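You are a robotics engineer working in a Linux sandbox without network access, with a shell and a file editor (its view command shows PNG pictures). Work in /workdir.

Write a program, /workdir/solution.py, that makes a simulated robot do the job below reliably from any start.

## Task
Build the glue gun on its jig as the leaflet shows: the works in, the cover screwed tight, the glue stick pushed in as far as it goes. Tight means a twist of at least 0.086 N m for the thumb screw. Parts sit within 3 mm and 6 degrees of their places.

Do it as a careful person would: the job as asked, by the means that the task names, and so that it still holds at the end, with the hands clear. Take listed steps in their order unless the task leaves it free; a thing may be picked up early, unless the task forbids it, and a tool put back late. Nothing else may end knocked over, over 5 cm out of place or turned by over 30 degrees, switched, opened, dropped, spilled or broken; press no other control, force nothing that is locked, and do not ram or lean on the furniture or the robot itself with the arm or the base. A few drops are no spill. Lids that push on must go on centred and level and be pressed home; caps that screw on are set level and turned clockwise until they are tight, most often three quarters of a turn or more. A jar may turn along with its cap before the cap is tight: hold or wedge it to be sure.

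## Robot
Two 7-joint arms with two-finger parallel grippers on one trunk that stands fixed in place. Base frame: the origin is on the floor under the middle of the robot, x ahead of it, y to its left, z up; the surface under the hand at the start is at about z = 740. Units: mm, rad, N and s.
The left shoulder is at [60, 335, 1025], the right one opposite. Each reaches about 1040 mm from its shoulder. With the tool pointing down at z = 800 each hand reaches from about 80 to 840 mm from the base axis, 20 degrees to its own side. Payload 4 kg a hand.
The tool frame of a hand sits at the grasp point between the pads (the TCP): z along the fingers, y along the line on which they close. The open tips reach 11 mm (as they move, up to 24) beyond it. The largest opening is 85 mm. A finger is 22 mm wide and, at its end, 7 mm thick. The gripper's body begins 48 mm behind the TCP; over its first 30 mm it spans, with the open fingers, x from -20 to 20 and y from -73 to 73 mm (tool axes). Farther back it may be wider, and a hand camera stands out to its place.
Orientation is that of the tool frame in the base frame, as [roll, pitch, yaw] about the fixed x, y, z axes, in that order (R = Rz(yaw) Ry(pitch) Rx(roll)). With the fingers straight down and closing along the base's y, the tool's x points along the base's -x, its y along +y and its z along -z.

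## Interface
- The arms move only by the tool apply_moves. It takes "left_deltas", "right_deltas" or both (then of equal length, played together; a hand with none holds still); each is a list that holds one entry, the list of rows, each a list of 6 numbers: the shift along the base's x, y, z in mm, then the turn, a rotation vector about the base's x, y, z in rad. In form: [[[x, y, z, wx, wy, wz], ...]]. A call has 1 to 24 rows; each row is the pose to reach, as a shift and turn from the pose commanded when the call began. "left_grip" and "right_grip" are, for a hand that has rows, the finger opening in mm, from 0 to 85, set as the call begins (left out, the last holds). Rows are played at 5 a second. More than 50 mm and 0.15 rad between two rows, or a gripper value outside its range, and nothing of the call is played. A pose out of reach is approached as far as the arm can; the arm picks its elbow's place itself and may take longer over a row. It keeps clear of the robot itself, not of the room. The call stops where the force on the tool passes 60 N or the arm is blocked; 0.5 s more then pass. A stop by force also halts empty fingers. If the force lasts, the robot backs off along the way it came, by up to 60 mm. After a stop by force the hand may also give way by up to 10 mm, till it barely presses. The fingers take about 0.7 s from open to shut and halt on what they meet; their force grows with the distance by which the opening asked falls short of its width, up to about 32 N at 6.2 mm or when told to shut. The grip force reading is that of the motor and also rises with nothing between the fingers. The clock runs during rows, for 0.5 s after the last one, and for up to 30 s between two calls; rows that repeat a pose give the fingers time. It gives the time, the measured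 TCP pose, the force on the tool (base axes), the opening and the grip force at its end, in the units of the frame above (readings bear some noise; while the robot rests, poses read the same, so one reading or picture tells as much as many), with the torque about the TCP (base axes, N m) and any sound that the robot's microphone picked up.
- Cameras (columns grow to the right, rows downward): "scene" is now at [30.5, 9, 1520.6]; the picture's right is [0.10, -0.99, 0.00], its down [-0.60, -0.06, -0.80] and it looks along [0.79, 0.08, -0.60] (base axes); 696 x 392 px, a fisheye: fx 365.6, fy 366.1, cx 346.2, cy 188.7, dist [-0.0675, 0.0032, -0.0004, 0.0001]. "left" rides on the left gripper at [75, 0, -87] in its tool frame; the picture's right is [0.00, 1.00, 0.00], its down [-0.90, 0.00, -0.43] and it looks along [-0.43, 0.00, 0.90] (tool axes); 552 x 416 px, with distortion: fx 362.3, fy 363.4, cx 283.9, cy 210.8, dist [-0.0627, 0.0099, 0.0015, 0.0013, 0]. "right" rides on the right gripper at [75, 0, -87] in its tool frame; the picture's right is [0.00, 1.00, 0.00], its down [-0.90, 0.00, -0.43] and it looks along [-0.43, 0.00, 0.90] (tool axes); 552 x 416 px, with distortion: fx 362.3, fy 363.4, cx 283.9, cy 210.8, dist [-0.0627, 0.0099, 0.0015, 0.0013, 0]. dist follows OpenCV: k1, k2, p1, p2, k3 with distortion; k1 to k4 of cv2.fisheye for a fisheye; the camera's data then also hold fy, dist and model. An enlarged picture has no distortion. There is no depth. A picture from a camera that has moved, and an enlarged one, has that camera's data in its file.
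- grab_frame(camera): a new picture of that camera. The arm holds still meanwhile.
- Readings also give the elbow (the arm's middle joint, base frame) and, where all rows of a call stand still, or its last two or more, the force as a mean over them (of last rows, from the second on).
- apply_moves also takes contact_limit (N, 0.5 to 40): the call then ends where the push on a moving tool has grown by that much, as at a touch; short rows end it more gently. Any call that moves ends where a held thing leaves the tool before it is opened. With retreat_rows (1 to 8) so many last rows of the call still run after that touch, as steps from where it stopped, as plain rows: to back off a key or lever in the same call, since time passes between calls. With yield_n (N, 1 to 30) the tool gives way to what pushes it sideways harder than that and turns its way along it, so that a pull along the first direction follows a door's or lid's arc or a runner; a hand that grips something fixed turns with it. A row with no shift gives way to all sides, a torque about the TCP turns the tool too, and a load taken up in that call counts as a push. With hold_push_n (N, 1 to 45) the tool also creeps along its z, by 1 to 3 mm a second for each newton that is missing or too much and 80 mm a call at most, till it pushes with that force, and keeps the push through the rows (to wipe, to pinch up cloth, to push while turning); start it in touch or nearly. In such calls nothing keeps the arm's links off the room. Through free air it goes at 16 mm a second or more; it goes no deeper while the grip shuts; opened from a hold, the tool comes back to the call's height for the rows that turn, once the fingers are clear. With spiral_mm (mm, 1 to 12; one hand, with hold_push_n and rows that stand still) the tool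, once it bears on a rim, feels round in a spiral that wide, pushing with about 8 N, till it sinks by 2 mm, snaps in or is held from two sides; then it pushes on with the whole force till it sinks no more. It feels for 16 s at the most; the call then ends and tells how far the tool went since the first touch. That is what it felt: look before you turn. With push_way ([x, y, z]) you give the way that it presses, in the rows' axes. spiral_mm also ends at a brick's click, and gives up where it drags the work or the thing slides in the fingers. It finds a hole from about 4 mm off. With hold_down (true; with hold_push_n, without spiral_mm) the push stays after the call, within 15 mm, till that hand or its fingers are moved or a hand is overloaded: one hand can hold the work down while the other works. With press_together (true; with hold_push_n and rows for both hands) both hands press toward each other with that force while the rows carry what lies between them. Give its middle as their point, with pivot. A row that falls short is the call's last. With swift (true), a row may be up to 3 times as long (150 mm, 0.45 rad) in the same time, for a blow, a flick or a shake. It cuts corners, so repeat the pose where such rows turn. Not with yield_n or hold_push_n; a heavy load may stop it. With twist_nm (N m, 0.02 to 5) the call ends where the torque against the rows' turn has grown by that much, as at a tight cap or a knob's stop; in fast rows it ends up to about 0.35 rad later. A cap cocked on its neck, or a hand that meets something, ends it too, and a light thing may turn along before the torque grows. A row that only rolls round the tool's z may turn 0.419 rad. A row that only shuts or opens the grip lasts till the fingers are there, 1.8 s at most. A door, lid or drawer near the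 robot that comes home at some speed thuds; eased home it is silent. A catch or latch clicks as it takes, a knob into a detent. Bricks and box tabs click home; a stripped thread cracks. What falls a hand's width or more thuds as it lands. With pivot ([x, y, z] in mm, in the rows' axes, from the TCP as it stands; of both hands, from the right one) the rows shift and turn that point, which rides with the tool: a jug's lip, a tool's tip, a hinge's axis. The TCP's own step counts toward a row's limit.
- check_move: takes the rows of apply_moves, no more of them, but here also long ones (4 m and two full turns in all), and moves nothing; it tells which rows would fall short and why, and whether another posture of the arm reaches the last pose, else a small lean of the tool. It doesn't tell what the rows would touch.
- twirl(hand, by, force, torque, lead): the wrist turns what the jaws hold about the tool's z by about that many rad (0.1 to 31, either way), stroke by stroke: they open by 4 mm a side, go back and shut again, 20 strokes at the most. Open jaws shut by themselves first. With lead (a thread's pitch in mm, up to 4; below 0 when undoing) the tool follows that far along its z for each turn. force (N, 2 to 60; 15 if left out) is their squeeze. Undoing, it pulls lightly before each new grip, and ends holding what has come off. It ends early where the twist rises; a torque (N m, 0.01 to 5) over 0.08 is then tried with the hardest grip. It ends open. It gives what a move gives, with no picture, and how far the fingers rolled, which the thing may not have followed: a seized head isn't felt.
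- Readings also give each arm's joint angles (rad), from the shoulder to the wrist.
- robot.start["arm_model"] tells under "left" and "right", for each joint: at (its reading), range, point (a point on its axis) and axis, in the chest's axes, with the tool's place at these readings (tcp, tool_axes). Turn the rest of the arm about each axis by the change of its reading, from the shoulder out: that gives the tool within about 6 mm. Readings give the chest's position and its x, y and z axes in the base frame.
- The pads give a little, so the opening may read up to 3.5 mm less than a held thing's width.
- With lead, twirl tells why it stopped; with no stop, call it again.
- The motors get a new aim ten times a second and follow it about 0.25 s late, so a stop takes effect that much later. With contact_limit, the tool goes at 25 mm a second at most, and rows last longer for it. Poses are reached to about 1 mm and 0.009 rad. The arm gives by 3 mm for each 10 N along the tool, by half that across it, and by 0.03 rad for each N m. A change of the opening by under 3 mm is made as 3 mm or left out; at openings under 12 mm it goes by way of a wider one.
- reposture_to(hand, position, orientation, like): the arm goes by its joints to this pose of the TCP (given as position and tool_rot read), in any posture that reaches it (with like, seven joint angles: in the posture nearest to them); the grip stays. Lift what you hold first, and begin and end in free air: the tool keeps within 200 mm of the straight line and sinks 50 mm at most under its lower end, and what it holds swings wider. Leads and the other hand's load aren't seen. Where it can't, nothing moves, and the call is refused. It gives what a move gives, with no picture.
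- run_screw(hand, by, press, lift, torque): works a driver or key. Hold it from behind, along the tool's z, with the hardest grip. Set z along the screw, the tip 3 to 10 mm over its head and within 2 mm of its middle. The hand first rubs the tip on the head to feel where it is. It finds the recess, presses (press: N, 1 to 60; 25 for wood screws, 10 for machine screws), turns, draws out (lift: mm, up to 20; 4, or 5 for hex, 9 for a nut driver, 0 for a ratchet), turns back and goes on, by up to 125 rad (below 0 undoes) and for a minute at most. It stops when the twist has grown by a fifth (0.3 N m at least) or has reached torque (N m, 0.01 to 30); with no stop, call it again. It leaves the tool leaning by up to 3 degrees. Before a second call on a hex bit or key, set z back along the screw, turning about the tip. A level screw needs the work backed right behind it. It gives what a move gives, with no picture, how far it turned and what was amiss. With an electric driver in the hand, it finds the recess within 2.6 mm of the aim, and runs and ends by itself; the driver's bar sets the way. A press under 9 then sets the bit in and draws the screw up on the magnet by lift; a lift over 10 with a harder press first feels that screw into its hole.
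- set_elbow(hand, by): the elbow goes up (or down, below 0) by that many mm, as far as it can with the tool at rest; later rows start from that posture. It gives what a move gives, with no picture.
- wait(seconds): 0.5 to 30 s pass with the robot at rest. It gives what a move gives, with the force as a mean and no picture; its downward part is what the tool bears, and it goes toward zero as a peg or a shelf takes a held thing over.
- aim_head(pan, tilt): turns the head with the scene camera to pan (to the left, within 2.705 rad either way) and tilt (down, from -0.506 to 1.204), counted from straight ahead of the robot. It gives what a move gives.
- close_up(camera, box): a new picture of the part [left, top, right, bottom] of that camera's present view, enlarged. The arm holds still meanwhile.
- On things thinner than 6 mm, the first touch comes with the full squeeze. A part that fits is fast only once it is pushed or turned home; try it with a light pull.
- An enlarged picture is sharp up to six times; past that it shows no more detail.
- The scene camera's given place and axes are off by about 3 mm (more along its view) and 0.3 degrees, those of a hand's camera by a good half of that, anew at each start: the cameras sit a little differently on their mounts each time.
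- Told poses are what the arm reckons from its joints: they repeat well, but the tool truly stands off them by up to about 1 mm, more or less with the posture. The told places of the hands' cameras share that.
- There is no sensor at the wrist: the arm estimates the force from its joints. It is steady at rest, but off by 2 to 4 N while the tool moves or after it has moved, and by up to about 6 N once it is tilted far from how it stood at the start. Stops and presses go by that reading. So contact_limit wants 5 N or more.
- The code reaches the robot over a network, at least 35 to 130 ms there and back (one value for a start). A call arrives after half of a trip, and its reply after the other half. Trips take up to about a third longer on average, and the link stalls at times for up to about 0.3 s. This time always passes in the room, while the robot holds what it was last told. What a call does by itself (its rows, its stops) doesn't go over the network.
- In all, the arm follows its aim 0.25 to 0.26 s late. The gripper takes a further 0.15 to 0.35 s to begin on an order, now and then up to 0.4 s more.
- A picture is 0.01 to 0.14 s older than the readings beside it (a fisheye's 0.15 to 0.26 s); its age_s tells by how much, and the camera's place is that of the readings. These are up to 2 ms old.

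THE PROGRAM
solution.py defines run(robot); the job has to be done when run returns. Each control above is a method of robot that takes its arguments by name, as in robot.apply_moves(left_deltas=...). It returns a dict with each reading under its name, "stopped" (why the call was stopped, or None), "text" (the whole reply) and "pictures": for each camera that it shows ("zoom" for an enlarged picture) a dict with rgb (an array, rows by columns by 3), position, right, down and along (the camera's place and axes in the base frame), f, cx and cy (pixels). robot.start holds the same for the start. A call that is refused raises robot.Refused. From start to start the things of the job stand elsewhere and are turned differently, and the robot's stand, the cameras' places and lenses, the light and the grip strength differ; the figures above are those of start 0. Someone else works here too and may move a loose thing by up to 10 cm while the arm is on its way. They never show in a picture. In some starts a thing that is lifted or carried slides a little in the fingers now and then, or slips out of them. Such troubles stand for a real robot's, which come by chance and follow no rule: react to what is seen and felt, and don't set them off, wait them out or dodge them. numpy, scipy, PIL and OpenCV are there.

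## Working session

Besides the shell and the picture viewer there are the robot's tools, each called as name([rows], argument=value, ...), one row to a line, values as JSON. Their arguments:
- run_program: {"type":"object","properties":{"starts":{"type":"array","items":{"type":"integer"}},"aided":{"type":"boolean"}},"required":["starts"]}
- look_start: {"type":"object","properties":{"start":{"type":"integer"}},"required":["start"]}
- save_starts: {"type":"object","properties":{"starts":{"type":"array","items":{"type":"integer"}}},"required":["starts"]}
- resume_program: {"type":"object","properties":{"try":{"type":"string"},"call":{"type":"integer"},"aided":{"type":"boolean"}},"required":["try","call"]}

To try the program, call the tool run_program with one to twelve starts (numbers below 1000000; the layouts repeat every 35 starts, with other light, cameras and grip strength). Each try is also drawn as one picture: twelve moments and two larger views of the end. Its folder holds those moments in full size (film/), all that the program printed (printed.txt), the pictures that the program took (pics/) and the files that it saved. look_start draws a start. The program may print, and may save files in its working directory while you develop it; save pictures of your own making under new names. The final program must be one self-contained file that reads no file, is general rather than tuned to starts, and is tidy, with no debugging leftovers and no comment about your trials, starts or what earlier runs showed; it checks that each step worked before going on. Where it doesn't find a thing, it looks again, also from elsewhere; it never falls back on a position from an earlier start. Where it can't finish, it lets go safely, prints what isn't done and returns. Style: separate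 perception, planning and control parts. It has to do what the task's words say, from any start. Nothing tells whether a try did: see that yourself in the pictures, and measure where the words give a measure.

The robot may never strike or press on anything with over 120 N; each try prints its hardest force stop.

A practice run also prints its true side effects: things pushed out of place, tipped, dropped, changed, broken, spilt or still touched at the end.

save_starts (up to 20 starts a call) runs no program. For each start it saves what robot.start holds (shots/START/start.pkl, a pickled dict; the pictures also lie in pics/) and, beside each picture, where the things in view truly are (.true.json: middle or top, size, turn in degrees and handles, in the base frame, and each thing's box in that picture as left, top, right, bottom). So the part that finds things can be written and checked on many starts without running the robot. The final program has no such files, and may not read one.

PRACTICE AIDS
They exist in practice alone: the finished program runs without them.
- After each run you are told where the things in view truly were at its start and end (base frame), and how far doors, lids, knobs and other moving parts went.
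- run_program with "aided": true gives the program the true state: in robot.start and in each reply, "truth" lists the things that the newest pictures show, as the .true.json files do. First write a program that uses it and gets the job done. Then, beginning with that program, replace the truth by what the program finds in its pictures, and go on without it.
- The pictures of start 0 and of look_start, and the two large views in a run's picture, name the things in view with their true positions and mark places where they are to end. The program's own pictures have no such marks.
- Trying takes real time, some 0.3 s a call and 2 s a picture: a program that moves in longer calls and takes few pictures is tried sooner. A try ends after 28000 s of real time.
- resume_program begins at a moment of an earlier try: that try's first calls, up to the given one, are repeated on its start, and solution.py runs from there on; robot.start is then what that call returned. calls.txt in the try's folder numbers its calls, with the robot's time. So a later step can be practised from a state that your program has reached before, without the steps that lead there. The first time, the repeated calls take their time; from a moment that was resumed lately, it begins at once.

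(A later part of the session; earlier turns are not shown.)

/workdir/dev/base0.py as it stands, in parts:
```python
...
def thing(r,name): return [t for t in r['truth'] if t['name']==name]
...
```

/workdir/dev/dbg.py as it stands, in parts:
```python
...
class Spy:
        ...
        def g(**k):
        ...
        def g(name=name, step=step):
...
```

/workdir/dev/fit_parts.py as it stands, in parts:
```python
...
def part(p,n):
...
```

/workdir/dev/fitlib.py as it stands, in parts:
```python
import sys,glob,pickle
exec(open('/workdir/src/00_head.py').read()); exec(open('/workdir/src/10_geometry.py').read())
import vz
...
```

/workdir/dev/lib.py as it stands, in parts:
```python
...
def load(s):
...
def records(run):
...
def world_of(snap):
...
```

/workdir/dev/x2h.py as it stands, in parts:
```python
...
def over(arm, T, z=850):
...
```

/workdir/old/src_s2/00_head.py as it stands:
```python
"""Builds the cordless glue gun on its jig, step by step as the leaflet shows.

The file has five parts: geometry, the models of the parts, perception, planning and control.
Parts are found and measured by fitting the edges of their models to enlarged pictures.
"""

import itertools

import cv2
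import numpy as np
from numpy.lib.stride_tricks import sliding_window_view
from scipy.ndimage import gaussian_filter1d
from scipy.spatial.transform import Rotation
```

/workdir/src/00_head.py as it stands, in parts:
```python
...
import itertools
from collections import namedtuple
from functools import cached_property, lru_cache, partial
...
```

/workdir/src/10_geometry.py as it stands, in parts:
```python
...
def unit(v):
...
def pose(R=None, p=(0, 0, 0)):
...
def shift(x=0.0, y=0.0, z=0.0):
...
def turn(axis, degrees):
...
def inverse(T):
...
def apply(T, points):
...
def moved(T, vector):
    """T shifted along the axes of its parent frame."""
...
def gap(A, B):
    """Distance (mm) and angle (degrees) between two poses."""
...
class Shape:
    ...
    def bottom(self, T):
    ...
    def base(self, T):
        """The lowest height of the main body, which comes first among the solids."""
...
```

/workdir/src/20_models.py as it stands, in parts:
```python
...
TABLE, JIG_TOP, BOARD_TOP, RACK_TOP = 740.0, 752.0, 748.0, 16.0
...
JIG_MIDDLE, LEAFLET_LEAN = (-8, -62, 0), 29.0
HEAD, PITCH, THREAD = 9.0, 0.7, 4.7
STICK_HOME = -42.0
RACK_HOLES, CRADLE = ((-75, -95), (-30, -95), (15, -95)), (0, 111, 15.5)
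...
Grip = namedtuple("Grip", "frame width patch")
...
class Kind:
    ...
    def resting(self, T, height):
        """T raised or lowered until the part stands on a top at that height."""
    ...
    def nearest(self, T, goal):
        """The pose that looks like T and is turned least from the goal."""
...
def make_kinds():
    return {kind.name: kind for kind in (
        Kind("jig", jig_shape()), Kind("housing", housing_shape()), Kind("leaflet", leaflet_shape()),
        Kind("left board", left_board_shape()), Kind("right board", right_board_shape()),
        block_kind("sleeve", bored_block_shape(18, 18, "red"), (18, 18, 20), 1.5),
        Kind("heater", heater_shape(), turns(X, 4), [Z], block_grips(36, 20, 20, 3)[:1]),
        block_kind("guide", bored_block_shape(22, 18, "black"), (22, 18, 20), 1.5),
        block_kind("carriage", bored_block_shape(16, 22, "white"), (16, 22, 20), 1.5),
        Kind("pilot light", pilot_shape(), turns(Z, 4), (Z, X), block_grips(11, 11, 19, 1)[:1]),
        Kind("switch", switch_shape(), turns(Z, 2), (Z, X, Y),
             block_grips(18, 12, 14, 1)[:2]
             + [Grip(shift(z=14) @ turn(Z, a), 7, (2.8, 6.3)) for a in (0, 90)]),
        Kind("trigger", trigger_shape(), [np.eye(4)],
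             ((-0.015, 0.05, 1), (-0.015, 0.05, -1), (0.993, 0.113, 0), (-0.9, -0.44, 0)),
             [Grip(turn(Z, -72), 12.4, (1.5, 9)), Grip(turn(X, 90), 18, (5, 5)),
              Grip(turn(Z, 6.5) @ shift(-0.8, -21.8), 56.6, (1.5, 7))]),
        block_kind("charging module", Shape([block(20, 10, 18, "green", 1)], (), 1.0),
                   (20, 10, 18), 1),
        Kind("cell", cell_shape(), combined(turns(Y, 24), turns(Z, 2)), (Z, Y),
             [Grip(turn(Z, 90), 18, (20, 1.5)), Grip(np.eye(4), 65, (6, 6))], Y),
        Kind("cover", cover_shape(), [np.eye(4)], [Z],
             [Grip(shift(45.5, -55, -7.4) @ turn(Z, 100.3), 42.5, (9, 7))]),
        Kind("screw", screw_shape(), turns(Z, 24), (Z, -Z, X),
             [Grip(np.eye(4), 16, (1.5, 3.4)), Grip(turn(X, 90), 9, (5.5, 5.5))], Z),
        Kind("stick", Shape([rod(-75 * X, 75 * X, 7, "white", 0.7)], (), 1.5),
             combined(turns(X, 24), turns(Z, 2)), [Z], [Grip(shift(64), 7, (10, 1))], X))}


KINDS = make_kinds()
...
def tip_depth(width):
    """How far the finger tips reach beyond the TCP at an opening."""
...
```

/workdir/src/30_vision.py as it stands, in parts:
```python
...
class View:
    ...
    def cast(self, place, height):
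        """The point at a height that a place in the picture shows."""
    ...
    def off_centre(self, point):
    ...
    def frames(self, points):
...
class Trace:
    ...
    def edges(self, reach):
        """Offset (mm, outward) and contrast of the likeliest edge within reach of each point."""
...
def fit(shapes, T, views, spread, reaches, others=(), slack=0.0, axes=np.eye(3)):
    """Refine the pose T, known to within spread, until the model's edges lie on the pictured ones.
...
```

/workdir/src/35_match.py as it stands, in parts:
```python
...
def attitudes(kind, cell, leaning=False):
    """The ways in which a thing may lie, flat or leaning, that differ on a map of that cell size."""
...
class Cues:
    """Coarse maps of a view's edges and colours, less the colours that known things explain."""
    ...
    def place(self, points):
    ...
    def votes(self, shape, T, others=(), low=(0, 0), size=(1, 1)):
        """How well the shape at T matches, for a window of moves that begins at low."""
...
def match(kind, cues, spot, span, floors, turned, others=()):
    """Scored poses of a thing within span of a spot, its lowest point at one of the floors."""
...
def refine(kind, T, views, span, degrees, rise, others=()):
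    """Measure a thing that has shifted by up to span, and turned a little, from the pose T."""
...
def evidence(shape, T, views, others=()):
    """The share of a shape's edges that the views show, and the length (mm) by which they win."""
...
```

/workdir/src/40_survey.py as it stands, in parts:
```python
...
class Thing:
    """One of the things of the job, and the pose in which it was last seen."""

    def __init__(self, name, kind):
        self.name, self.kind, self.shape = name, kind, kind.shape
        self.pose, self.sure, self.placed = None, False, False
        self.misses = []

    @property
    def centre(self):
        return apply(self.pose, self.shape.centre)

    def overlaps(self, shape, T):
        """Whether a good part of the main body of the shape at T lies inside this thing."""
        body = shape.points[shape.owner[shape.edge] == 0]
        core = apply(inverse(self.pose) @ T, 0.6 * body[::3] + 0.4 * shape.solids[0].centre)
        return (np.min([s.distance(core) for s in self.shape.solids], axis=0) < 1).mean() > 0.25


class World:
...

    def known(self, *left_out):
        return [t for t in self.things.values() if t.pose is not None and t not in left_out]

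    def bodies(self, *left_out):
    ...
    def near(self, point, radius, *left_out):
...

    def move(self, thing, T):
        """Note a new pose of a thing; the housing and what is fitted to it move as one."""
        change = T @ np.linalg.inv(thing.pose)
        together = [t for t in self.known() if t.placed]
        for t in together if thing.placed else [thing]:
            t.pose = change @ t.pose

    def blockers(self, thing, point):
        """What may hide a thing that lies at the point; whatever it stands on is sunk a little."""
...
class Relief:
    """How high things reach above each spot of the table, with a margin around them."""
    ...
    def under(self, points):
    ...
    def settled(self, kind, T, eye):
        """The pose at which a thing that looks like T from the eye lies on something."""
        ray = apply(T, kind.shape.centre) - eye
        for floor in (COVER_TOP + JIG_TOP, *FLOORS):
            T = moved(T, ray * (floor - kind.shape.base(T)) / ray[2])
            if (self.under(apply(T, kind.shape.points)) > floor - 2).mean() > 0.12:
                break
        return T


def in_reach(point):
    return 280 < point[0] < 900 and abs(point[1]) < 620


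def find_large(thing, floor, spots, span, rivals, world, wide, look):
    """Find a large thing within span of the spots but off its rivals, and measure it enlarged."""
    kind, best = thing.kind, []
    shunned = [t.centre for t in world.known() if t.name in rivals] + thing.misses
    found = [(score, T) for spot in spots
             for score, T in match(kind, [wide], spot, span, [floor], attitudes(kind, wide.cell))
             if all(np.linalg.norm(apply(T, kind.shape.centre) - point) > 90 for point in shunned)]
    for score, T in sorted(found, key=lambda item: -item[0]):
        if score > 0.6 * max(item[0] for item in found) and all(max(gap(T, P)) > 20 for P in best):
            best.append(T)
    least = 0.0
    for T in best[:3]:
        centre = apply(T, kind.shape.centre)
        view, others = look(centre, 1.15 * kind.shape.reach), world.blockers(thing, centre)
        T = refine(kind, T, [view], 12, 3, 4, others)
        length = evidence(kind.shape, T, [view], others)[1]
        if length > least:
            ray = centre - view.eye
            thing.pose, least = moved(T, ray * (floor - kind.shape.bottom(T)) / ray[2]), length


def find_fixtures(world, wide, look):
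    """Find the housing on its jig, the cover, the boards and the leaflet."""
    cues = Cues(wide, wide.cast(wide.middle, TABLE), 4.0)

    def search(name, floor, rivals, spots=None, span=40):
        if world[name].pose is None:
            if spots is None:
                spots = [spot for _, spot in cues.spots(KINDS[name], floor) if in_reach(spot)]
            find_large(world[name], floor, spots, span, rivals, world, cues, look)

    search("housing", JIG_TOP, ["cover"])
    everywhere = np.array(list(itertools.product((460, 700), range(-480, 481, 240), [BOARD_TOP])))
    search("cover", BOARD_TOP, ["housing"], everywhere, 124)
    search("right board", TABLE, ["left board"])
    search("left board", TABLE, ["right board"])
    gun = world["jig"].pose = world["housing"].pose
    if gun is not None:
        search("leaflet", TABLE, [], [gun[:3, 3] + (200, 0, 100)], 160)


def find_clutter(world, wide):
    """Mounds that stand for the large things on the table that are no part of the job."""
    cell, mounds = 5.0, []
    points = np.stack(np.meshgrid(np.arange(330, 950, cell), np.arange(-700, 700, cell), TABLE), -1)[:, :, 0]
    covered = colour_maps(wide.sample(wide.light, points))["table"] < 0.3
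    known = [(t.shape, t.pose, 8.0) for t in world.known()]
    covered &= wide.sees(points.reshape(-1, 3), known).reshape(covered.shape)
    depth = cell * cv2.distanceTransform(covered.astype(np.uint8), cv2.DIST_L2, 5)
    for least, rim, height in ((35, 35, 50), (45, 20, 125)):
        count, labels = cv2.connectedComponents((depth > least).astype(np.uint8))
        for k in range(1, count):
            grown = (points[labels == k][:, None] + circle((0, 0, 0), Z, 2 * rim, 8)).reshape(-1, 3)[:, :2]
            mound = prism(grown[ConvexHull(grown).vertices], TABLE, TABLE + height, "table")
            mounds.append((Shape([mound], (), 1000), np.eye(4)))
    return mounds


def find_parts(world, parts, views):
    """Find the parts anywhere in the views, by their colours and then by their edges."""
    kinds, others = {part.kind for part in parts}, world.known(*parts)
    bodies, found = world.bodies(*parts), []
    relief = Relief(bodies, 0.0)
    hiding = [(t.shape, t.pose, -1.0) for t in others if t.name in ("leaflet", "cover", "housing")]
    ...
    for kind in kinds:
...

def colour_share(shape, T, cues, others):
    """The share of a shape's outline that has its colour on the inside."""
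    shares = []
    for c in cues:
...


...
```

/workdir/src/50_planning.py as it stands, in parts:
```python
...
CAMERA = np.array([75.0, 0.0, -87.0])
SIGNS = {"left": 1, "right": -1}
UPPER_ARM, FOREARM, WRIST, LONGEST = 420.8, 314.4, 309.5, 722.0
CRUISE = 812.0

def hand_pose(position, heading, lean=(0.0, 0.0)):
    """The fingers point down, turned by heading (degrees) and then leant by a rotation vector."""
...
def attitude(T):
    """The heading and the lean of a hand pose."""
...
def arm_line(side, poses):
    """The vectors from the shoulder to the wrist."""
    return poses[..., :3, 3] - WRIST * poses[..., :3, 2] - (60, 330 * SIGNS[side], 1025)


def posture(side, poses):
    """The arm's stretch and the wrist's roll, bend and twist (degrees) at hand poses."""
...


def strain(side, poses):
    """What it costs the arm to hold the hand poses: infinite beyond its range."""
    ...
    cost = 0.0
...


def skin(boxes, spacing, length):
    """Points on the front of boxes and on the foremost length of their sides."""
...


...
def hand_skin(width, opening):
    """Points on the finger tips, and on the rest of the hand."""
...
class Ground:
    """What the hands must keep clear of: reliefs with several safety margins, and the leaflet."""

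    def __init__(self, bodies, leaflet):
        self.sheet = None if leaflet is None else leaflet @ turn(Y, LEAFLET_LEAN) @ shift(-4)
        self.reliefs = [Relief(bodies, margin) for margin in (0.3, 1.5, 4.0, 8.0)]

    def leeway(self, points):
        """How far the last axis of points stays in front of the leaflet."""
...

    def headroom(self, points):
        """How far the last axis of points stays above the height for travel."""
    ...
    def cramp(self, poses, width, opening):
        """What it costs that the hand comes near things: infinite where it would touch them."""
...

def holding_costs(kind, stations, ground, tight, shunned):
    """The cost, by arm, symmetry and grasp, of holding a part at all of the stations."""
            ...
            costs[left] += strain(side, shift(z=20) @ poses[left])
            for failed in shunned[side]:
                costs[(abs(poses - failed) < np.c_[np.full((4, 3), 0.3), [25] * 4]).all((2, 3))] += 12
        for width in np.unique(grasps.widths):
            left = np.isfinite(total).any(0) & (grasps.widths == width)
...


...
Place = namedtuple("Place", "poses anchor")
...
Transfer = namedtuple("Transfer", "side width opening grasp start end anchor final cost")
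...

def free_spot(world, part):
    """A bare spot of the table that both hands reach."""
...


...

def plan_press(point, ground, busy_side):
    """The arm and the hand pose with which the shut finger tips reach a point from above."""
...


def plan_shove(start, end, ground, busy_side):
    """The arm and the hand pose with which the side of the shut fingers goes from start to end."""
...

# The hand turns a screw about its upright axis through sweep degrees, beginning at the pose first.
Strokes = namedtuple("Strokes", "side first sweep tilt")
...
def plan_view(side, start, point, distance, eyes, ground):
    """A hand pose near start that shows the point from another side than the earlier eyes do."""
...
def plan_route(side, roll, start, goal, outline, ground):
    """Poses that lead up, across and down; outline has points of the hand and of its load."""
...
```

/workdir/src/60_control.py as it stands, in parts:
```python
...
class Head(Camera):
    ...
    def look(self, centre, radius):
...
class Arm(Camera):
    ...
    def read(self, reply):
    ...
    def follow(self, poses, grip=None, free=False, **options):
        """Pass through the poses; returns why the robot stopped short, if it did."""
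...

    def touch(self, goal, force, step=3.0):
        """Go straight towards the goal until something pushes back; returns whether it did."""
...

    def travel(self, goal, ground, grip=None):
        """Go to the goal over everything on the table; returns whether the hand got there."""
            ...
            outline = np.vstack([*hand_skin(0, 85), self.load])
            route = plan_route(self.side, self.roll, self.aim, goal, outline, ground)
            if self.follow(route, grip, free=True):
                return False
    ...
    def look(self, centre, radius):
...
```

```bash
cd /workdir; cat > tmp/t1.py <<'E'
import json,glob,numpy as np
for s in range(23):
    th={}
    for c in ('scene','left','right'):
        for t in json.load(open('shots/%d/pics/000_%s.true.json'%(s,c)))['things']: th[(t['name'],tuple(t.get('centre',t.get('top',()))))]=t
    th=list(th.values()); g=lambda n:[t for t in th if n in t['name']]
    if s==0: print(sorted({t['name'] for t in th}))
    jig=g('jig')[0]['centre']; rel=lambda t:(int(t['centre'][0]-jig[0]),int(t['centre'][1]-jig[1]))
    print(s,'jig',[int(x) for x in jig[:2]],'boards',[(rel(t),int(t['yaw'])) for t in g('board')+g('tray')],'scr',[(*rel(t),int(t['foot_top_z'][0]),int(t['tilt'])) for t in g('screw')],'stick',[(*rel(t),int(t['centre'][2]),int(t['yaw'])) for t in g('long glue')])
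E
python tmp/t1.py
```

```text
['battery cell', 'black stick guide', 'charging module', 'glue gun cover', 'glue gun housing', 'glue gun trigger', 'heater', 'long glue stick', 'pilot light module', 'power switch', 'red stick sleeve', 'right gun parts board', 'thumb screw', 'white feed carriage']Traceback (most recent call last):
  File "/workdir/tmp/t1.py", line 8, in <module>
    jig=g('jig')[0]['centre']; rel=lambda t:(int(t['centre'][0]-jig[0]),int(t['centre'][1]-jig[1]))
        ~~~~~~~~^^^
IndexError: list index out of range
```

```bash
cd /workdir; sed -i "s/jig=g('jig')\[0\]\['centre'\];/jig=np.array((g('housing')+[dict(centre=[0,0,0])])[0]['centre']);/; s/if s==0: print.*//" tmp/t1.py; python tmp/t1.py
```

```text
0 jig [673, -28] boards [((15, -247), -90)] scr [(-85, -144, 738, 98), (-80, -217, 750, 0), (-126, -251, 740, 90)] stick [(126, -247, 763, -90)]
1 jig [623, -77] boards [((15, -248), -90)] scr [(21, -119, 738, 90), (-80, -218, 750, 0), (-150, -248, 740, 90)] stick [(126, -248, 763, -90)]
2 jig [0, 0] boards [((612, 219), -85), ((638, -275), -90)] scr [(543, -200, 750, 0), (709, -174, 737, 99), (501, -294, 740, 180)] stick [(749, -275, 763, -90)]
3 jig [0, 0] boards [((628, 160), -90)] scr [(543, -250, 750, 0), (543, -295, 750, 0), (479, -366, 740, 90)] stick [(749, -325, 763, -90)]
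4 jig [0, 0] boards [((628, 210), -90), ((644, -279), -87)] scr [(546, -209, 750, 0), (534, -171, 738, 90), (489, -370, 740, 90)] stick [(756, -274, 763, -87)]
5 jig [0, 0] boards [((628, 210), -90), ((638, -275), -90)] scr [(561, -161, 740, 90), (543, -245, 750, 0), (482, -330, 740, 90)] stick [(749, -275, 763, -90)]
6 jig [0, 0] boards [((688, -175), -90), ((678, 310), -90)] scr [(741, -66, 740, 90), (593, -145, 750, 0), (504, -222, 740, 90)] stick [(799, -175, 763, -90)]
7 jig [623, -28] boards [((6, 233), -90)] scr [(-80, -172, 750, 0), (5, -130, 740, 90), (-152, -259, 740, 90)] stick [(126, -247, 763, -90)]
8 jig [0, 0] boards [((665, -230), -102), ((678, 260), -90)] scr [(653, -105, 738, 90), (711, -122, 740, 90), (557, -336, 738, 90)] stick [(773, -253, 763, -102)]
9 jig [623, -77] boards [((15, -248), -90)] scr [(-62, -132, 740, 90), (73, -137, 740, 90), (-140, -298, 740, 90)] stick [(126, -248, 763, -90)]
10 jig [673, 23] boards [((15, -248), -90)] scr [(29, -141, 740, 90), (-80, -218, 750, 0), (-170, -260, 740, 90)] stick [(126, -248, 763, -90)]
11 jig [623, 23] boards [((10, -247), -87)] scr [(-90, -178, 750, 0), (26, -135, 740, 90), (-84, -268, 750, 0)] stick [(120, -241, 763, -87)]
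12 jig [673, 23] boards [((25, -251), -91)] scr [(75, -116, 738, 90), (-50, -131, 740, 90), (-156, -289, 740, 90)] stick [(136, -253, 763, -91)]
13 jig [623, -28] boards [((-12, 256), -95)] scr [(-81, -177, 750, 0), (-8, -137, 740, 90), (-149, -287, 740, 90)] stick [(127, -245, 763, -88)]
14 jig [0, 0] boards [((678, 260), -90), ((688, -225), -90)] scr [(593, -150, 750, 0), (648, -125, 738, 101), (522, -227, 740, 90)] stick [(799, -225, 763, -90)]
15 jig [0, 0] boards [((628, 160), -90), ((638, -325), -90)] scr [(585, -214, 740, 180), (704, -202, 740, 180), (472, -341, 740, 90)] stick [(749, -325, 763, -90)]
16 jig [0, 0] boards [((678, 160), -90)] scr [(602, -210, 740, 90), (604, -295, 750, 0), (603, -340, 750, 0)] stick [(809, -327, 763, -91)]
17 jig [623, -27] boards [((15, -248), -90)] scr [(-80, -173, 750, 0), (-65, -133, 740, 90), (-165, -358, 738, 90)] stick [(127, -248, 763, -90)]
18 jig [0, 0] boards [((630, 205), -86)] scr [(543, -200, 750, 0), (598, -149, 738, 90), (472, -318, 740, 90)] stick [(749, -275, 763, -90)]
19 jig [673, -127] boards [((5, 237), -90)] scr [(-80, -173, 750, 0), (-80, -218, 750, 0), (-136, -267, 740, 90)] stick [(126, -248, 763, -90)]
20 jig [623, -27] boards [((-4, -245), -90)] scr [(-99, -170, 750, 0), (-99, -215, 750, 0), (-129, -236, 737, 101)] stick [(106, -244, 763, -90)]
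21 jig [0, 0] boards [((688, -225), -90), ((678, 260), -90)] scr [(587, -107, 740, 90), (593, -195, 750, 0), (533, -247, 740, 90)] stick [(799, -225, 763, -90)]
22 jig [0, 0] boards [((678, 210), -90), ((690, -282), -88)] scr [(593, -210, 750, 0), (594, -255, 750, 0), (529, -349, 740, 90)] stick [(802, -278, 763, -88)]
```

```bash
cd /workdir; cp -r src old/s8a; cat > tmp/p2.py <<'E'
import sys; sys.path.insert(0,'/workdir/dev')
from lib import *
np.set_printoptions(precision=1)
r=[r for r in records('038_start6') if r['what']=='noplan'][0]
w=world_of(r['world']); part=w['screw 1']; g=Ground(w.bodies(),w['leaflet'].pose); p=part.centre
for side in SIGNS:
    eyes=[]; start=hand_pose((380,430*SIGNS[side],1040),65*SIGNS[side])
    for k in range(2):
        T,c=plan_view(side,start,p,180,eyes,g); eyes.append(apply(T,CAMERA)); start=T
        print(side,c,attitude(T),unit(eyes[-1]-p),np.array(posture(side,T)))
E
OMP_NUM_THREADS=1 python tmp/p2.py; cat dev/q8.py; cat dev/q7.py; cat dev/build.sh
```

```text
left inf (np.float64(2.4164280520271667e-15), array([0.1, 0.2])) [-0.1 -0.1  1. ] [ 911.4 -150.5  111.1   25.1]
left inf (np.float64(2.4164280520271667e-15), array([0.1, 0.2])) [-0.1 -0.1  1. ] [ 911.4 -150.5  111.1   25.1]
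right 2.9908829290594894 (np.float64(90.0), array([ 0.1, -0.2])) [-0.2 -0.4  0.9] [ 644.8 -129.8   54.6   31.6]
right 17.968432908345626 (np.float64(90.0), array([ 0.1, -0.2])) [-0.2 -0.4  0.9] [ 644.8 -129.8   54.6   31.6]
exec(open('/workdir/dev/lib.py').read())
from multiprocessing import Pool
cv2.setNumThreads(1)
WS=pickle.load(open('/workdir/data/worlds2.pkl','rb'))
def one(s):
    W=World(); msg=[]
    for n,P in WS[s].items():
        if n=='clutter': W.clutter=P
        else: W[n].pose=P
    gun=W['housing'].pose; side='left'; sh={'left':[],'right':[]}
    def chain(name,goal):
        x=W[name]; out=''; side='left'; t=time.time()
        for i in range(5):
            g=Ground(W.bodies(x),W['leaflet'].pose); stages=stages_for(W,x)
            p=plan_transfer(x.kind,x.pose,Place(goal,None),stages,g,side,sh)
            if p is None: out+=' NONE'; break
            tl=lambda T: np.degrees(np.arccos(min(1,-(T@p.grasp)[2,2])))
            out+=' %s%.0f(w%.0f %.0f>%.0f)'%(p.side[0].upper(),p.cost,p.width,tl(p.start),tl(p.end)); side=p.side; x.pose=p.end
            if p.final: break
        msg.append('%s:%s'%(name[:5],out)+(' %.0fs'%(time.time()-t) if time.time()-t>5 else ''))
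    for n in WORKS:
        if n=='trigger': chain(n,[gun@seat_of(n)])
        W[n].pose=gun@seat_of(n)
    tr=W['trigger']
    for cov in (0,1):
        if cov: W['cover'].pose=gun@shift(z=COVER_TOP)
        for ang in (6,-6):
            T=gun@seat_of('trigger')@turn(Z,ang); goal=nudged(T,np.r_[0,0,0,0,0,-np.radians(ang*1.4)])
            p=plan_transfer(LEVER,T,Place([goal],None),[],Ground(W.bodies(tr),W['leaflet'].pose),'left',sh,True)
            msg.append('lever%d %s'%(cov,p and '%s%.0f'%(p.side[0],p.cost)))
    for sc,b in zip(W.screws,BOSSES): sc.pose=gun@screw_at(b,0)
    chain('stick',[gun@stick_at(x) for x in (86,30,-30)])
    st=W['stick']; start,end=(apply(gun,(x+150,0,BORE)) for x in (-20,STICK_HOME-6))
    g=Ground(W.bodies(st),W['leaflet'].pose); side,hand=plan_shove(start,end,g,'left'); P=np.array(line(hand,moved(hand,end-start),8))
    msg.append('shove %s %s %.1f'%(side,np.round(np.hstack(attitude(hand)),2),(strain(side,P)+g.cramp(P,0,0)).max()))
    return '%d x%.0f y%.0f '%(s,*gun[:2,3])+'; '.join(msg)
with Pool(2) as p: print(*p.map(one,[int(a) for a in sys.argv[1:]] or list(WS),1),sep='\n')
exec(open('/workdir/dev/lib.py').read())
from multiprocessing import Pool
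cv2.setNumThreads(1)
WS=pickle.load(open('/workdir/data/worlds2.pkl','rb'))
def one(s):
    W=World(); msg=[]
    for n,P in WS[s].items():
        if n=='clutter': W.clutter=P
        else: W[n].pose=P
    gun=W['housing'].pose; side='left'
    for n in WORKS: W[n].pose=gun@seat_of(n)
    for name in ('cover','screw 1','screw 2','screw 3'):
        x=W[name]; t=time.time()
        if name in WORKS: goal=[gun@shift(z=4.5*(name=='cell'))@seat_of(name)]
        elif name=='cover': goal=[gun@shift(z=COVER_TOP)]
        elif name=='stick': goal=[gun@shift(75+tip,0,BORE) for tip in (90,-30)]
        else: goal=[gun@shift(*BOSSES[int(name[-1])-1],COVER_TOP+9.2)]
        out=''
        for i in range(5):
            g=Ground(W.bodies(x),W['leaflet'].pose); stages=stages_for(W,x)
            p=plan_transfer(x.kind,x.pose,Place(goal,None),stages,g,side,{'left':[],'right':[]})
            if p is None: out+=' NONE'; break
            tl=lambda T: np.degrees(np.arccos(min(1,-(T@p.grasp)[2,2])))
            out+=' %s%.0f(w%.0f %.0f>%.0f)'%(p.side[0].upper(),p.cost,p.width,tl(p.start),tl(p.end)); side=p.side; x.pose=p.end
            if p.final: break
        x.pose=goal[-1] if name!='cell' else gun@seat_of(name)
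        if name[:5]=='screw': st=plan_strokes(apply(goal[0],-9.2*Z),Ground(W.bodies(x),W['leaflet'].pose),side); out+=' [%s %d %d]'%(st.side[0],st.sweep,st.tilt) if st else ' [NONE]'
        msg.append('%s:%s'%(name[:4]+name[-1],out)+(' %.0fs'%(time.time()-t) if time.time()-t>5 else ''))
    return '%d '%s+'; '.join(msg)
with Pool(2) as p: print(*p.map(one,[int(a) for a in sys.argv[1:]] or list(datafiles()),1),sep='\n')
#!/bin/bash
# usage: build.sh [extra files appended]
cd /workdir; cat src/*.py "$@" > solution.py; python -m py_compile solution.py && wc -l solution.py
```

```bash
cd /workdir; cat >> tmp/p2.py <<'E'
side='right'; point=p; distance=180
outward = np.cross(unit(arm_line(side, hand_pose(point, 0)) * (1, 1, 0)), Z)[:2]
print(w['leaflet'].pose[:3,3], w['housing'].pose[:3,3])
for lean in (0,15,30):
  for heading in range(0,360,30):
    T = hand_pose((0, 0, 0), heading, np.radians(lean) * outward); angle=np.radians(28)
    sight = CAMERA + distance * np.array([-np.sin(angle), 0, np.cos(angle)]); T=moved(T, point - apply(T, sight))
    pts=apply(T,np.vstack(hand_skin(85,85)))
    print(lean,heading,np.array(posture(side,T)),'head %.0f lee %.0f'%(g.headroom(pts),g.leeway(pts)),unit(apply(T,CAMERA)-p))
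E
OMP_NUM_THREADS=1 python tmp/p2.py | tail -37
```

```text
[848.8  52.  740.2] [740.5  73.8 752. ]
0 0 [729.7 155.1  90.9  24.7] head -73 lee 118 [-0.5  0.   0.9]
0 30 [ 729.2 -174.7   90.5   24.7] head -73 lee 97 [-0.4 -0.2  0.9]
0 60 [ 731.1 -143.7   91.9   24.7] head -73 lee 80 [-0.2 -0.4  0.9]
0 90 [ 735.1 -111.    97.2   24.9] head -40 lee 76 [ 0.  -0.5  0.9]
0 120 [739.9 -80.6  98.   25. ] head -73 lee 72 [ 0.2 -0.4  0.9]
0 150 [744.4 -50.7  97.9  25. ] head -73 lee 64 [ 0.4 -0.2  0.9]
0 180 [747.2 -21.   97.9  25. ] head -73 lee 61 [ 0.5 -0.   0.9]
0 210 [747.8   8.6  97.9  25. ] head -73 lee 66 [0.4 0.2 0.9]
0 240 [745.8  38.2  97.9  25. ] head -73 lee 72 [0.2 0.4 0.9]
0 270 [741.9  68.   97.9  25. ] head -4 lee 76 [0.  0.5 0.9]
0 300 [737.1  98.   98.   25. ] head -73 lee 81 [-0.2  0.4  0.9]
0 330 [732.6 125.8  93.1  24.8] head -73 lee 99 [-0.4  0.2  0.9]
15 0 [630.1 139.6  50.9  32.8] head -84 lee 128 [-0.7 -0.1  0.7]
15 30 [629.6 170.   50.8  32.7] head -78 lee 110 [-0.6 -0.3  0.7]
15 60 [ 631.6 -159.3   51.1   32.4] head -72 lee 99 [-0.4 -0.5  0.8]
15 90 [ 635.5 -128.4   51.8   32. ] head -88 lee 95 [-0.2 -0.6  0.8]
15 120 [640.4 -97.8  52.6  31.6] head -87 lee 94 [ 0.  -0.5  0.9]
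15 150 [644.8 -67.4  53.4  31.3] head -85 lee 104 [ 0.2 -0.3  0.9]
15 180 [647.7 -37.4  53.9  31.2] head -80 lee 104 [ 0.2 -0.1  1. ]
15 210 [648.2  -7.9  54.   31.3] head -73 lee 99 [0.2 0.1 1. ]
15 240 [646.3  21.4  53.7  31.6] head -68 lee 93 [0.  0.3 0.9]
15 270 [642.4  50.6  53.1  32. ] head -24 lee 96 [-0.2  0.4  0.9]
15 300 [637.5  79.9  52.2  32.4] head -87 lee 102 [-0.4  0.3  0.8]
15 330 [633.  109.5  51.5  32.7] head -88 lee 117 [-0.6  0.2  0.8]
30 0 [534.9 106.6  25.2  65.2] head -99 lee 133 [-0.8 -0.1  0.5]
30 30 [534.4 137.2  25.   65. ] head -88 lee 121 [-0.8 -0.4  0.5]
30 60 [536.2 168.7  24.9  63.9] head -75 lee 114 [-0.6 -0.5  0.6]
30 90 [ 539.9 -159.4   25.2   62.4] head -107 lee 111 [-0.4 -0.6  0.7]
30 120 [ 544.3 -127.7   25.6   60.7] head -105 lee 113 [-0.2 -0.6  0.8]
30 150 [548.4 -96.5  26.1  59.5] head -100 lee 123 [-0.  -0.4  0.9]
30 180 [551.  -66.2  26.6  58.9] head -90 lee 123 [ 0.  -0.2  1. ]
30 210 [551.5 -36.9  26.8  59.2] head -78 lee 113 [-0.1  0.1  1. ]
30 240 [549.7  -8.2  26.8  60.1] head -68 lee 111 [-0.2  0.2  0.9]
30 270 [546.1  20.   26.5  61.6] head -80 lee 114 [-0.4  0.3  0.8]
30 300 [541.7  48.3  26.1  63.2] head -106 lee 121 [-0.6  0.3  0.7]
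30 330 [537.6  77.   25.6  64.5] head -106 lee 133 [-0.8  0.1  0.6]
```

```bash
cd /workdir; cat > tmp/p3.py <<'E'
import sys; sys.path.insert(0,'/workdir/dev')
from lib import *
np.set_printoptions(precision=1)
for s in (0,2,4,6,8,14,15,19):
  last=None
  for r in records('038_start%d'%s):
    if r['what']!='find': continue
    w=world_of(r['world']); o=w['housing'].pose[:3,3]
    d=' '.join('%s %s'%(n[:4],None if w[n].pose is None else np.r_[(w[n].pose[:2,3]-o[:2]),np.degrees(np.arctan2(w[n].pose[1,0],w[n].pose[0,0]))].round().astype(int)) for n in ('leaflet','right board','left board'))
    d+=' '+' '.join('%s-%s'%(c.corners.min(0)[:2].round().astype(int),c.corners.max(0).round().astype(int)) for c,_ in w.clutter if c.corners[:,2].max()<800)
    if last is None or len(d)!=len(last) and r['call']>lc+150: print(s,r['call'],o[:2],d); lc=r['call']
    last=d
E
OMP_NUM_THREADS=1 python tmp/p3.py; ls runs/038_start6/pics | head -3;  grep -n "close_up" runs/038_start6/calls.txt | sed -n '95,125p' | tr '\n' ' '
```

```text
0 35 [738.3 -27.7] leaf [98  2  0] righ [ -53 -247  -90] left [-59 237 -90] [ 619 -736]-[ 776 -589  790]
2 35 [690.  -28.4] leaf [108   2   0] righ [ -52 -246  -90] left [-80 245 -85] [ 579 -736]-[ 736 -589  790] [489 474]-[751 691 790]
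4 35 [689.9 -28.9] leaf [113  -5   0] righ [ -44 -250  -87] left [-62 238 -90] [ 579 -736]-[ 736 -599  790] [509 474]-[751 686 790]
6 36 [740.4  72.2] leaf [ 98 -29  -1] righ [ -52 -249  -90] left [-60 240 -90] [ 629 -676]-[ 791 -479  790] [604 589]-[811 731 790]
6 354 [740.5  73.8] leaf [108 -22  -1] righ [-33 -10  90] left [-61 237 -90] [ 624 -691]-[ 786 -489  790] [ 564 -281]-[836 -69 790] [564 579]-[806 731 790] [599 659]-[671 731 790]
8 40 [739.6  21.9] leaf [108  -1   3] righ [ -74 -255 -102] left [-60 240  90] [ 619 -736]-[ 796 -544  790] [589 534]-[806 731 790]
14 36 [740.   21.1] leaf [105  74   0] righ [ -52 -247  -90] left [-63 237 -90] [ 609 -736]-[ 781 -544  790] [559 519]-[796 731 790]
15 36 [690.3 -78.1] leaf [113  -9   1] righ [ -52 -248  -90] left [-60 240 -90] [ 609 -736]-[ 731 -644  790] [499 434]-[761 646 790] [514 479]-[586 551 790] [509 494]-[581 566 790]
19 35 [ 739.4 -127.3] leaf [106   7   0] righ [ -51 -247  -90] left [-63 237 -90] [ 629 -736]-[ 701 -664  790] [ 624 -726]-[ 696 -654  790] [534 374]-[796 581 790] [459 654]-[981 731 790]
19 564 [ 740.3 -126. ] leaf [106   6   0] righ [ -52 -249  -90] left [-64 235 -90] [539 374]-[801 581 790] [464 649]-[981 731 790]
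000_left.json
000_left.png
000_right.json
261:261 452.6 s close_up 263:263 455.0 s close_up 265:265 458.5 s close_up 267:267 461.7 s close_up 269:269 465.2 s close_up 271:271 469.2 s close_up 273:273 472.7 s close_up 275:275 474.8 s close_up 277:277 478.5 s close_up 279:279 481.3 s close_up 281:281 484.8 s close_up 283:283 487.4 s close_up 286:286 495.1 s close_up 290:290 507.6 s close_up 295:295 515.8 s close_up 301:301 525.0 s close_up 303:303 528.5 s close_up 305:305 534.8 s close_up 310:310 542.0 s close_up 319:319 558.4 s close_up 321:321 561.9 s close_up 323:323 568.2 s close_up 328:328 575.5 s close_up 334:334 584.4 s close_up 336:336 587.9 s close_up 338:338 594.2 s close_up 340:340 598.0 s close_up 342:342 603.7 s close_up 343:343 604.5 s close_up 344:344 604.8 s close_up 345:345 605.3 s close_up 
```

```bash
cd /workdir; cat > tmp/ed1.py <<'E'
import re
def sub(path, old, new, count=1):
    s = open(path).read()
    assert s.count(old) >= 1, (path, old)
    assert count != 1 or s.count(old) == 1, (path, old, s.count(old))
    open(path, "w").write(s.replace(old, new))
def cut(path, start, end, new=""):
    s = open(path).read(); i = s.index(start); j = s.index(end, i + 1) if end else len(s)
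    open(path, "w").write(s[:i] + new + s[j:])
E
cat > tmp/ed2.py <<'E'
exec(open('/workdir/tmp/ed1.py').read())
M='src/20_models.py'; P='src/50_planning.py'; C='src/60_control.py'; S='src/40_survey.py'
sub(M,"HEAD, PITCH, THREAD = 9.0, 0.7, 4.7\nSTICK_HOME = -42.0","HEAD, PITCH, THREAD, LET_GO = 9.0, 0.7, 4.7, 7.5\nSTICK_HOME = -43.0")
sub(M,"Grip(turn(X, 90), 9, (5.5, 5.5))], Z),","Grip(shift(z=-12), 3.8, (0.5, 6))], Z),")

cut(P,"def posture(side, poses):","def skin(",'''def elbow_circle(line):
    """The middle and the radius of the circle on which the elbow may lie, from the shoulder."""
    stretch = np.linalg.norm(line, axis=-1, keepdims=True)
    along = (UPPER_ARM ** 2 - FOREARM ** 2 + stretch ** 2) / (2 * stretch)
    return along * unit(line), np.sqrt(np.maximum(UPPER_ARM ** 2 - along ** 2, 1))


def posture(side, poses):
    """The arm's stretch and the wrist's roll, bend and twist (degrees) at hand poses."""
    line = arm_line(side, poses)
    ahead, (middle, radius) = unit(line), elbow_circle(line)
    up = unit(Z - ahead * ahead[..., 2:])
    swivel = np.radians(25)
    aside = np.cos(swivel) * up + np.sin(swivel) * SIGNS[side] * np.cross(up, ahead)
    forearm = unit(line - middle - radius * aside)
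    x, y, z = np.einsum("...ij,...i->j...", poses[..., :3, :3], forearm)
    hinges = unit(np.cross(aside, ahead)) * unit(np.cross(forearm, poses[..., :3, 2]))
    angles = np.arctan2(y, x), np.arccos(z.clip(-1, 1)), np.arccos(hinges.sum(-1).clip(-1, 1))
    return np.linalg.norm(line, axis=-1), *np.degrees(angles)


def sprawl(side, poses):
    """How far to its own side of the robot's middle the elbow or the wrist may get."""
    line = arm_line(side, poses) * (1, SIGNS[side], 1)
    middle, radius = elbow_circle(line)
    elbow = middle[..., 1] + radius[..., 0] * np.sqrt(1 - unit(line)[..., 1] ** 2)
    return SHOULDER[1] + np.maximum(elbow, line[..., 1])


''')
sub(P,"    return poses[..., :3, 3] - WRIST * poses[..., :3, 2] - (60, 330 * SIGNS[side], 1025)","    return poses[..., :3, 3] - WRIST * poses[..., :3, 2] - SHOULDER * (1, SIGNS[side], 1)")
sub(P,"UPPER_ARM, FOREARM, WRIST, LONGEST = 420.8, 314.4, 309.5, 722.0\nCRUISE = 812.0","SHOULDER = np.array([60.0, 330.0, 1025.0])\nUPPER_ARM, FOREARM, WRIST, LONGEST = 420.8, 314.4, 309.5, 722.0\nCRUISE, ELBOW_ROOM = 812.0, 700.0")
sub(P,'''    """What the hands must keep clear of: reliefs with several safety margins, and the leaflet."""

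    def __init__(self, bodies, leaflet):
        self.sheet = None if leaflet is None else leaflet @ turn(Y, LEAFLET_LEAN) @ shift(-4)
        self.reliefs = [Relief(bodies, margin) for margin in (0.3, 1.5, 4.0, 8.0)]
''','''    """What the arms must keep clear of: the things on the table, and the room beside it."""

    def __init__(self, world, *left_out):
        leaflet, self.middle = world["leaflet"].pose, world.middle
        self.sheet = None if leaflet is None else leaflet @ turn(Y, LEAFLET_LEAN) @ shift(-4)
        self.reliefs = [Relief(world.bodies(*left_out), margin) for margin in (0.3, 1.5, 4.0, 8.0)]

    def strain(self, side, poses):
        """What it costs the arm to hold the hand poses: infinite beyond its range."""
        stretch, roll, bend, twist = posture(side, poses)
        aside, cost = sprawl(side, poses) - SIGNS[side] * self.middle[1], 0.0
        for value, easy, limit in ((stretch, 690, LONGEST), (-stretch, -380, -280),
                                   (abs(roll), 135, 163), (bend, 95, 108), (-bend, -40, -25),
                                   (twist, 85, 115), (aside, ELBOW_ROOM - 40, ELBOW_ROOM)):
            share = np.maximum(value - easy, 0) / (limit - easy)
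            cost = cost + np.where(share > 1, np.inf, 3 * share ** 2)
        return cost
''')
s=open(P).read(); s=re.sub(r"(?<![.\w])strain\(side, (?!poses\):)", "ground.strain(side, ", s).replace("def ground.strain","def strain"); open(P,"w").write(s)
cut(P,"def free_spot(","def plan_press(",'''def plan_scoop(part, ground, busy_side, shunned):
    """A rough grip across a part that no proper one reaches, wherever the fingers fit beside it."""
    points, middle = apply(part.pose, part.shape.points), apply(part.pose, part.shape.solids[0].centre)
    best = None
    for heading, tilt in itertools.product(range(0, 360, 10), (0, 15, -15, 30, -30)):
        T = hand_pose(middle, heading) @ turn(Y, tilt)
        x, y, _ = apply(inverse(T), points).T
        y = y[abs(x) < 19]
        width = 2 * np.ceil(np.ptp(y) / 2)
        if width < 75:
            poses = np.array([T @ shift(aside, (y.min() + y.max()) / 2, bite - tip_depth(width))
                              for aside in (0, 3.5, -3.5, 7, -7) for bite in (6, 4, 2)])
            costs = ground.cramp(poses, width, width + 4) + np.tile([0, 1, 3], 5)
            costs += np.repeat([0, 1, 1, 3, 3], 3) + (tilt / 20) ** 2 + width / 10
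            for side in SIGNS:
                cost = (costs + ground.strain(side, shift(z=20) @ poses) + (side != busy_side)
                        + aversion(poses, shunned[side]))
                if cost.min() < (best.cost if best else np.inf):
                    grasp = inverse(part.pose) @ poses[cost.argmin()]
                    best = Transfer(side, width, width + 4, grasp, part.pose, None, None, False,
                                    cost.min())
    return best


def free_spot(world, part):
    """A bare spot of the table that both hands reach, well away from its edge."""
    spots = np.array(list(itertools.product((370, 410, 450), range(-200, 201, 50), [TABLE])))
    taken = np.vstack([apply(T, shape.points) for shape, T in world.bodies(part)])
    room = np.linalg.norm(spots[:, None, :2] - taken[:, :2], axis=2).min(1)
    drawback = abs(spots - (450, 0, 0)) @ (0.3, 0.1, 0)
    return spots[np.argmax(np.minimum(room, 60 + part.shape.reach) - drawback)]


def plan_rest(world, part, side, in_hand, width):
    """The pose in which a held part can be set down on a free spot without turning it over."""
    ground, spot, yaws = Ground(world, part), free_spot(world, part), np.arange(-180, 180, 15)
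    poses = np.array([part.kind.resting(shift(*spot) @ turn(Z, yaw) @ moved(part.pose, -part.centre),
                                        TABLE) for yaw in yaws])
    hands = shift(z=15) @ poses @ inverse(in_hand)
    cost = np.minimum(ground.cramp(hands, width, width + 15), 30) + ground.strain(side, hands)
    return poses[np.argmin(cost + abs(yaws) / 90)]


def stages_for(world, part):
    """Places at which a part can be set down and gripped anew."""
    kind, spot, poses = part.kind, free_spot(world, part), []
    for rest, yaw in itertools.product(kind.rests, range(0, 360, 45)):
        T = shift(*spot) @ turn(Z, yaw) @ rest @ shift(*-kind.shape.centre)
        T = kind.resting(T, TABLE)
        if kind.shape.base(T) < TABLE + 3 and all(gap(kind.nearest(T, P), P)[1] > 5 for P in poses):
            poses.append(T)
    stages = [Place([T], None) for T in poses]
    if kind.name == "screw":
        board = world["right board"]
        holes = [board.pose @ shift(x, y, RACK_TOP + HEAD / 2 + LET_GO) for x, y in RACK_HOLES]
        stages += [Place([T], board) for T in holes if not world.near(T[:3, 3], 12, board, part)]
    return stages


''')
sub(P,'''            for failed in shunned[side]:
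                costs[(abs(poses - failed) < np.c_[np.full((4, 3), 0.3), [25] * 4]).all((2, 3))] += 12
''','''            costs += aversion(poses, shunned[side])
''')
sub(P,"def holding_costs(",'''def aversion(poses, failures):
    """What it costs that hand poses are like ones that have failed."""
    like = np.c_[np.full((4, 3), 0.3), [25] * 4]
    return sum(12 * (abs(poses - failed) < like).all((-2, -1)) for failed in failures)


def holding_costs(''')
cut(P,"def plan_shove(","# The hand turns a screw")

cut(C,"    def touch(self","    def travel(",'''    def feel(self, poses, force):
        """Pass through the poses until something pushes back; returns whether it did.

        A stop that leaves no push behind was a jolt in the arm's own joints.
        """
        while True:
            before = self.pose[:3, 3]
            if not self.follow(poses, contact_limit=force):
                return False
            way = self.pose[:3, 3] - before
            if np.linalg.norm(way) < 2 or self.force @ unit(way) < -3.5:
                return True
            poses = poses[np.argmin([gap(T, self.aim)[0] for T in poses]):]

    def touch(self, goal, force, step=3.0):
        """Go straight towards the goal until something pushes back; returns whether it did."""
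        return self.feel(line(self.aim, goal, step), force)

''')
sub(C,"            route = plan_route(self.side, self.roll, self.aim, goal, outline, ground)\n","            route = plan_route(self.side, self.roll, self.aim, goal, outline, ground)\n")

sub(S,"        self.misses = []\n","        self.guesses = []\n")
sub(S,'''    def known(self, *left_out):''','''    @property
    def middle(self):
        """The middle of the work place."""
        jig = self["jig"].pose
        return np.array([620, 0, JIG_TOP]) if jig is None else apply(jig, JIG_MIDDLE)

    def in_reach(self, point):
        return 280 < point[0] < 900 and abs(point[1] - self.middle[1]) < 490

    def known(self, *left_out):''')
sub(S,"            if (self.under(apply(T, kind.shape.points)) > floor - 2).mean() > 0.12:","            if (abs(self.under(apply(T, kind.shape.points)) - floor) < 2).mean() > 0.12:")
cut(S,"def in_reach(point):","def find_clutter(",'''def find_large(thing, floor, spots, span, rivals, world, wide, look):
    """Find a large thing within span of the spots but off its rivals, and measure it enlarged."""
    kind, best, results = thing.kind, [], []
    shunned = [t.centre for t in world.known() if t.name in rivals]
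    found = [(score, T) for spot in spots
             for score, T in match(kind, [wide], spot, span, [floor], attitudes(kind, wide.cell))
             if all(np.linalg.norm(apply(T, kind.shape.centre) - point) > 90 for point in shunned)]
    for score, T in sorted(found, key=lambda item: -item[0]):
        if score > 0.6 * max(item[0] for item in found) and all(max(gap(T, P)) > 20 for P in best):
            best.append(T)
    for T in best[:3] + thing.guesses[:1]:
        centre = apply(T, kind.shape.centre)
        view, others = look(centre, 1.15 * kind.shape.reach), world.blockers(thing, centre)
        T, ray = refine(kind, T, [view], 12, 3, 4, others), centre - view.eye
        results.append((evidence(kind.shape, T, [view], others)[1],
                        moved(T, ray * (floor - kind.shape.bottom(T)) / ray[2])))
    thing.guesses = [T for length, T in sorted(results, key=lambda item: -item[0]) if length > 0]
    thing.pose = next(iter(thing.guesses), None)


def find_fixtures(world, wide, look):
    """Find the housing on its jig, the cover, the boards and the leaflet."""
    cues = Cues(wide, wide.cast(wide.middle, TABLE), 4.0)

    def search(name, floor, rivals, spots=None, span=40):
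        if world[name].pose is None:
            if spots is None:
                spots = [spot for _, spot in cues.spots(KINDS[name], floor) if world.in_reach(spot)]
            find_large(world[name], floor, spots, span, rivals, world, cues, look)

    search("housing", JIG_TOP, ["cover"])
    if world["jig"].pose is None:
        world["jig"].pose = world["housing"].pose
    everywhere = np.array(list(itertools.product((460, 700), range(-480, 481, 240), [BOARD_TOP])))
    search("cover", BOARD_TOP, ["housing"], everywhere, 124)
    search("right board", TABLE, ["jig", "left board"])
    search("left board", TABLE, ["jig", "right board"])
    search("leaflet", TABLE, [], [world.middle + (260, 0, 100)], 160)


''')
cut(S,"def find_parts(","def colour_share(",'''def sightings(world, parts, views):
    """Scored poses of whatever looks like one of the parts, by its colours and then its edges."""
    bodies, found = world.bodies(*parts), []
    relief = Relief(bodies, 0.0)
    hiding = [(t.shape, t.pose, -1.0) for t in world.known(*parts)
              if t.name in ("leaflet", "cover", "housing")]
    cues = [Cues(view, view.cast(view.size / 2, BOARD_TOP), 1.2, bodies) for view in views]
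    for kind, count in Counter(part.kind for part in parts).items():
        likely = [(9.0, apply(world["right board"].pose, CRADLE))] * (kind.name == "stick")
        spots = [(response, spot, c) for c in cues
                 for response, spot in c.spots(kind, BOARD_TOP) + likely
                 if world.in_reach(spot) and relief.under(spot) < CRUISE - 25
                 and c.view.frames(spot) and c.view is min(views, key=lambda v: v.off_centre(spot))]
        for _, spot, c in sorted(spots, key=lambda item: -item[0])[:4 + 3 * count]:
            span = 8 + 0.5 * kind.shape.reach
            for _, T in match(kind, [c], spot, span, [BOARD_TOP], attitudes(kind, c.cell))[:2]:
                T = relief.settled(kind, T, c.view.eye)
                T = fit(kind.shape, T, [c.view], (2, 2, 0.01, 1e-4, 1e-4, 0.1), (2, 1.5, 1, 1))
                if world.in_reach(apply(T, kind.shape.centre)):
                    found.append((c.votes(kind.shape, T, hiding).item(), kind, T))
    return [item for item in found if item[0] > 0.5 * item[1].shape.reach]


def find_parts(world, parts, batches):
    """Give each of the parts its likeliest poses in batches of views; no two share a place."""
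    found = [item for views in batches for item in sightings(world, parts, views)]
    for part in parts:
        part.pose, part.sure, part.guesses = None, False, []
    for score, kind, T in sorted(found, key=lambda item: -item[0]):
        if not world.taken(kind.shape, T):
            wanted = [part for part in parts if part.kind is kind]
            for part in [part for part in wanted if part.pose is None][:1] or wanted:
                if all(gap(T, P)[0] > 12 for P in part.guesses):
                    part.guesses.append(T)
                    part.pose = part.guesses[0]
    find_parts.found = found


''')
sub(S,'''    def move(self, thing, T):''','''    def taken(self, shape, T, *left_out):
        """Whether a small thing at T would lie inside another."""
        return any(t.overlaps(shape, T) for t in self.known(*left_out)
                   if t.name not in ("housing", "leaflet"))

    def move(self, thing, T):''')
sub('src/00_head.py',"from collections import namedtuple","from collections import Counter, namedtuple")
E
python tmp/ed2.py; grep -n "strain" src/*.py | cut -c1-150
```

```text
src/50_planning.py:88:    def strain(self, side, poses):
src/50_planning.py:187:            costs[left] += ground.strain(side, shift(z=20) @ poses[left])
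src/50_planning.py:243:                cost = (costs + ground.strain(side, shift(z=20) @ poses) + (side != busy_side)
src/50_planning.py:267:    cost = np.minimum(ground.cramp(hands, width, width + 15), 30) + ground.strain(side, hands)
src/50_planning.py:298:        cost = ground.strain(side, poses) + ground.cramp(poses, 0, 0) + 40 * (1 + poses[:, 2, 2])
src/50_planning.py:315:        cost = np.tile(ground.strain(side, poses) + np.where(ground.cramp(poses, 16, 25) < 12, 0, np.inf), 2)
src/50_planning.py:338:    cost = ground.strain(side, poses) + ((np.degrees(np.arccos(rays[:, 2])) - 30) / 12) ** 2
src/70_job.py:256:        reached = np.isfinite(cramp + strain(arm.side, moved(hand, 20 * Z) @ shift(z=8))).all()
```

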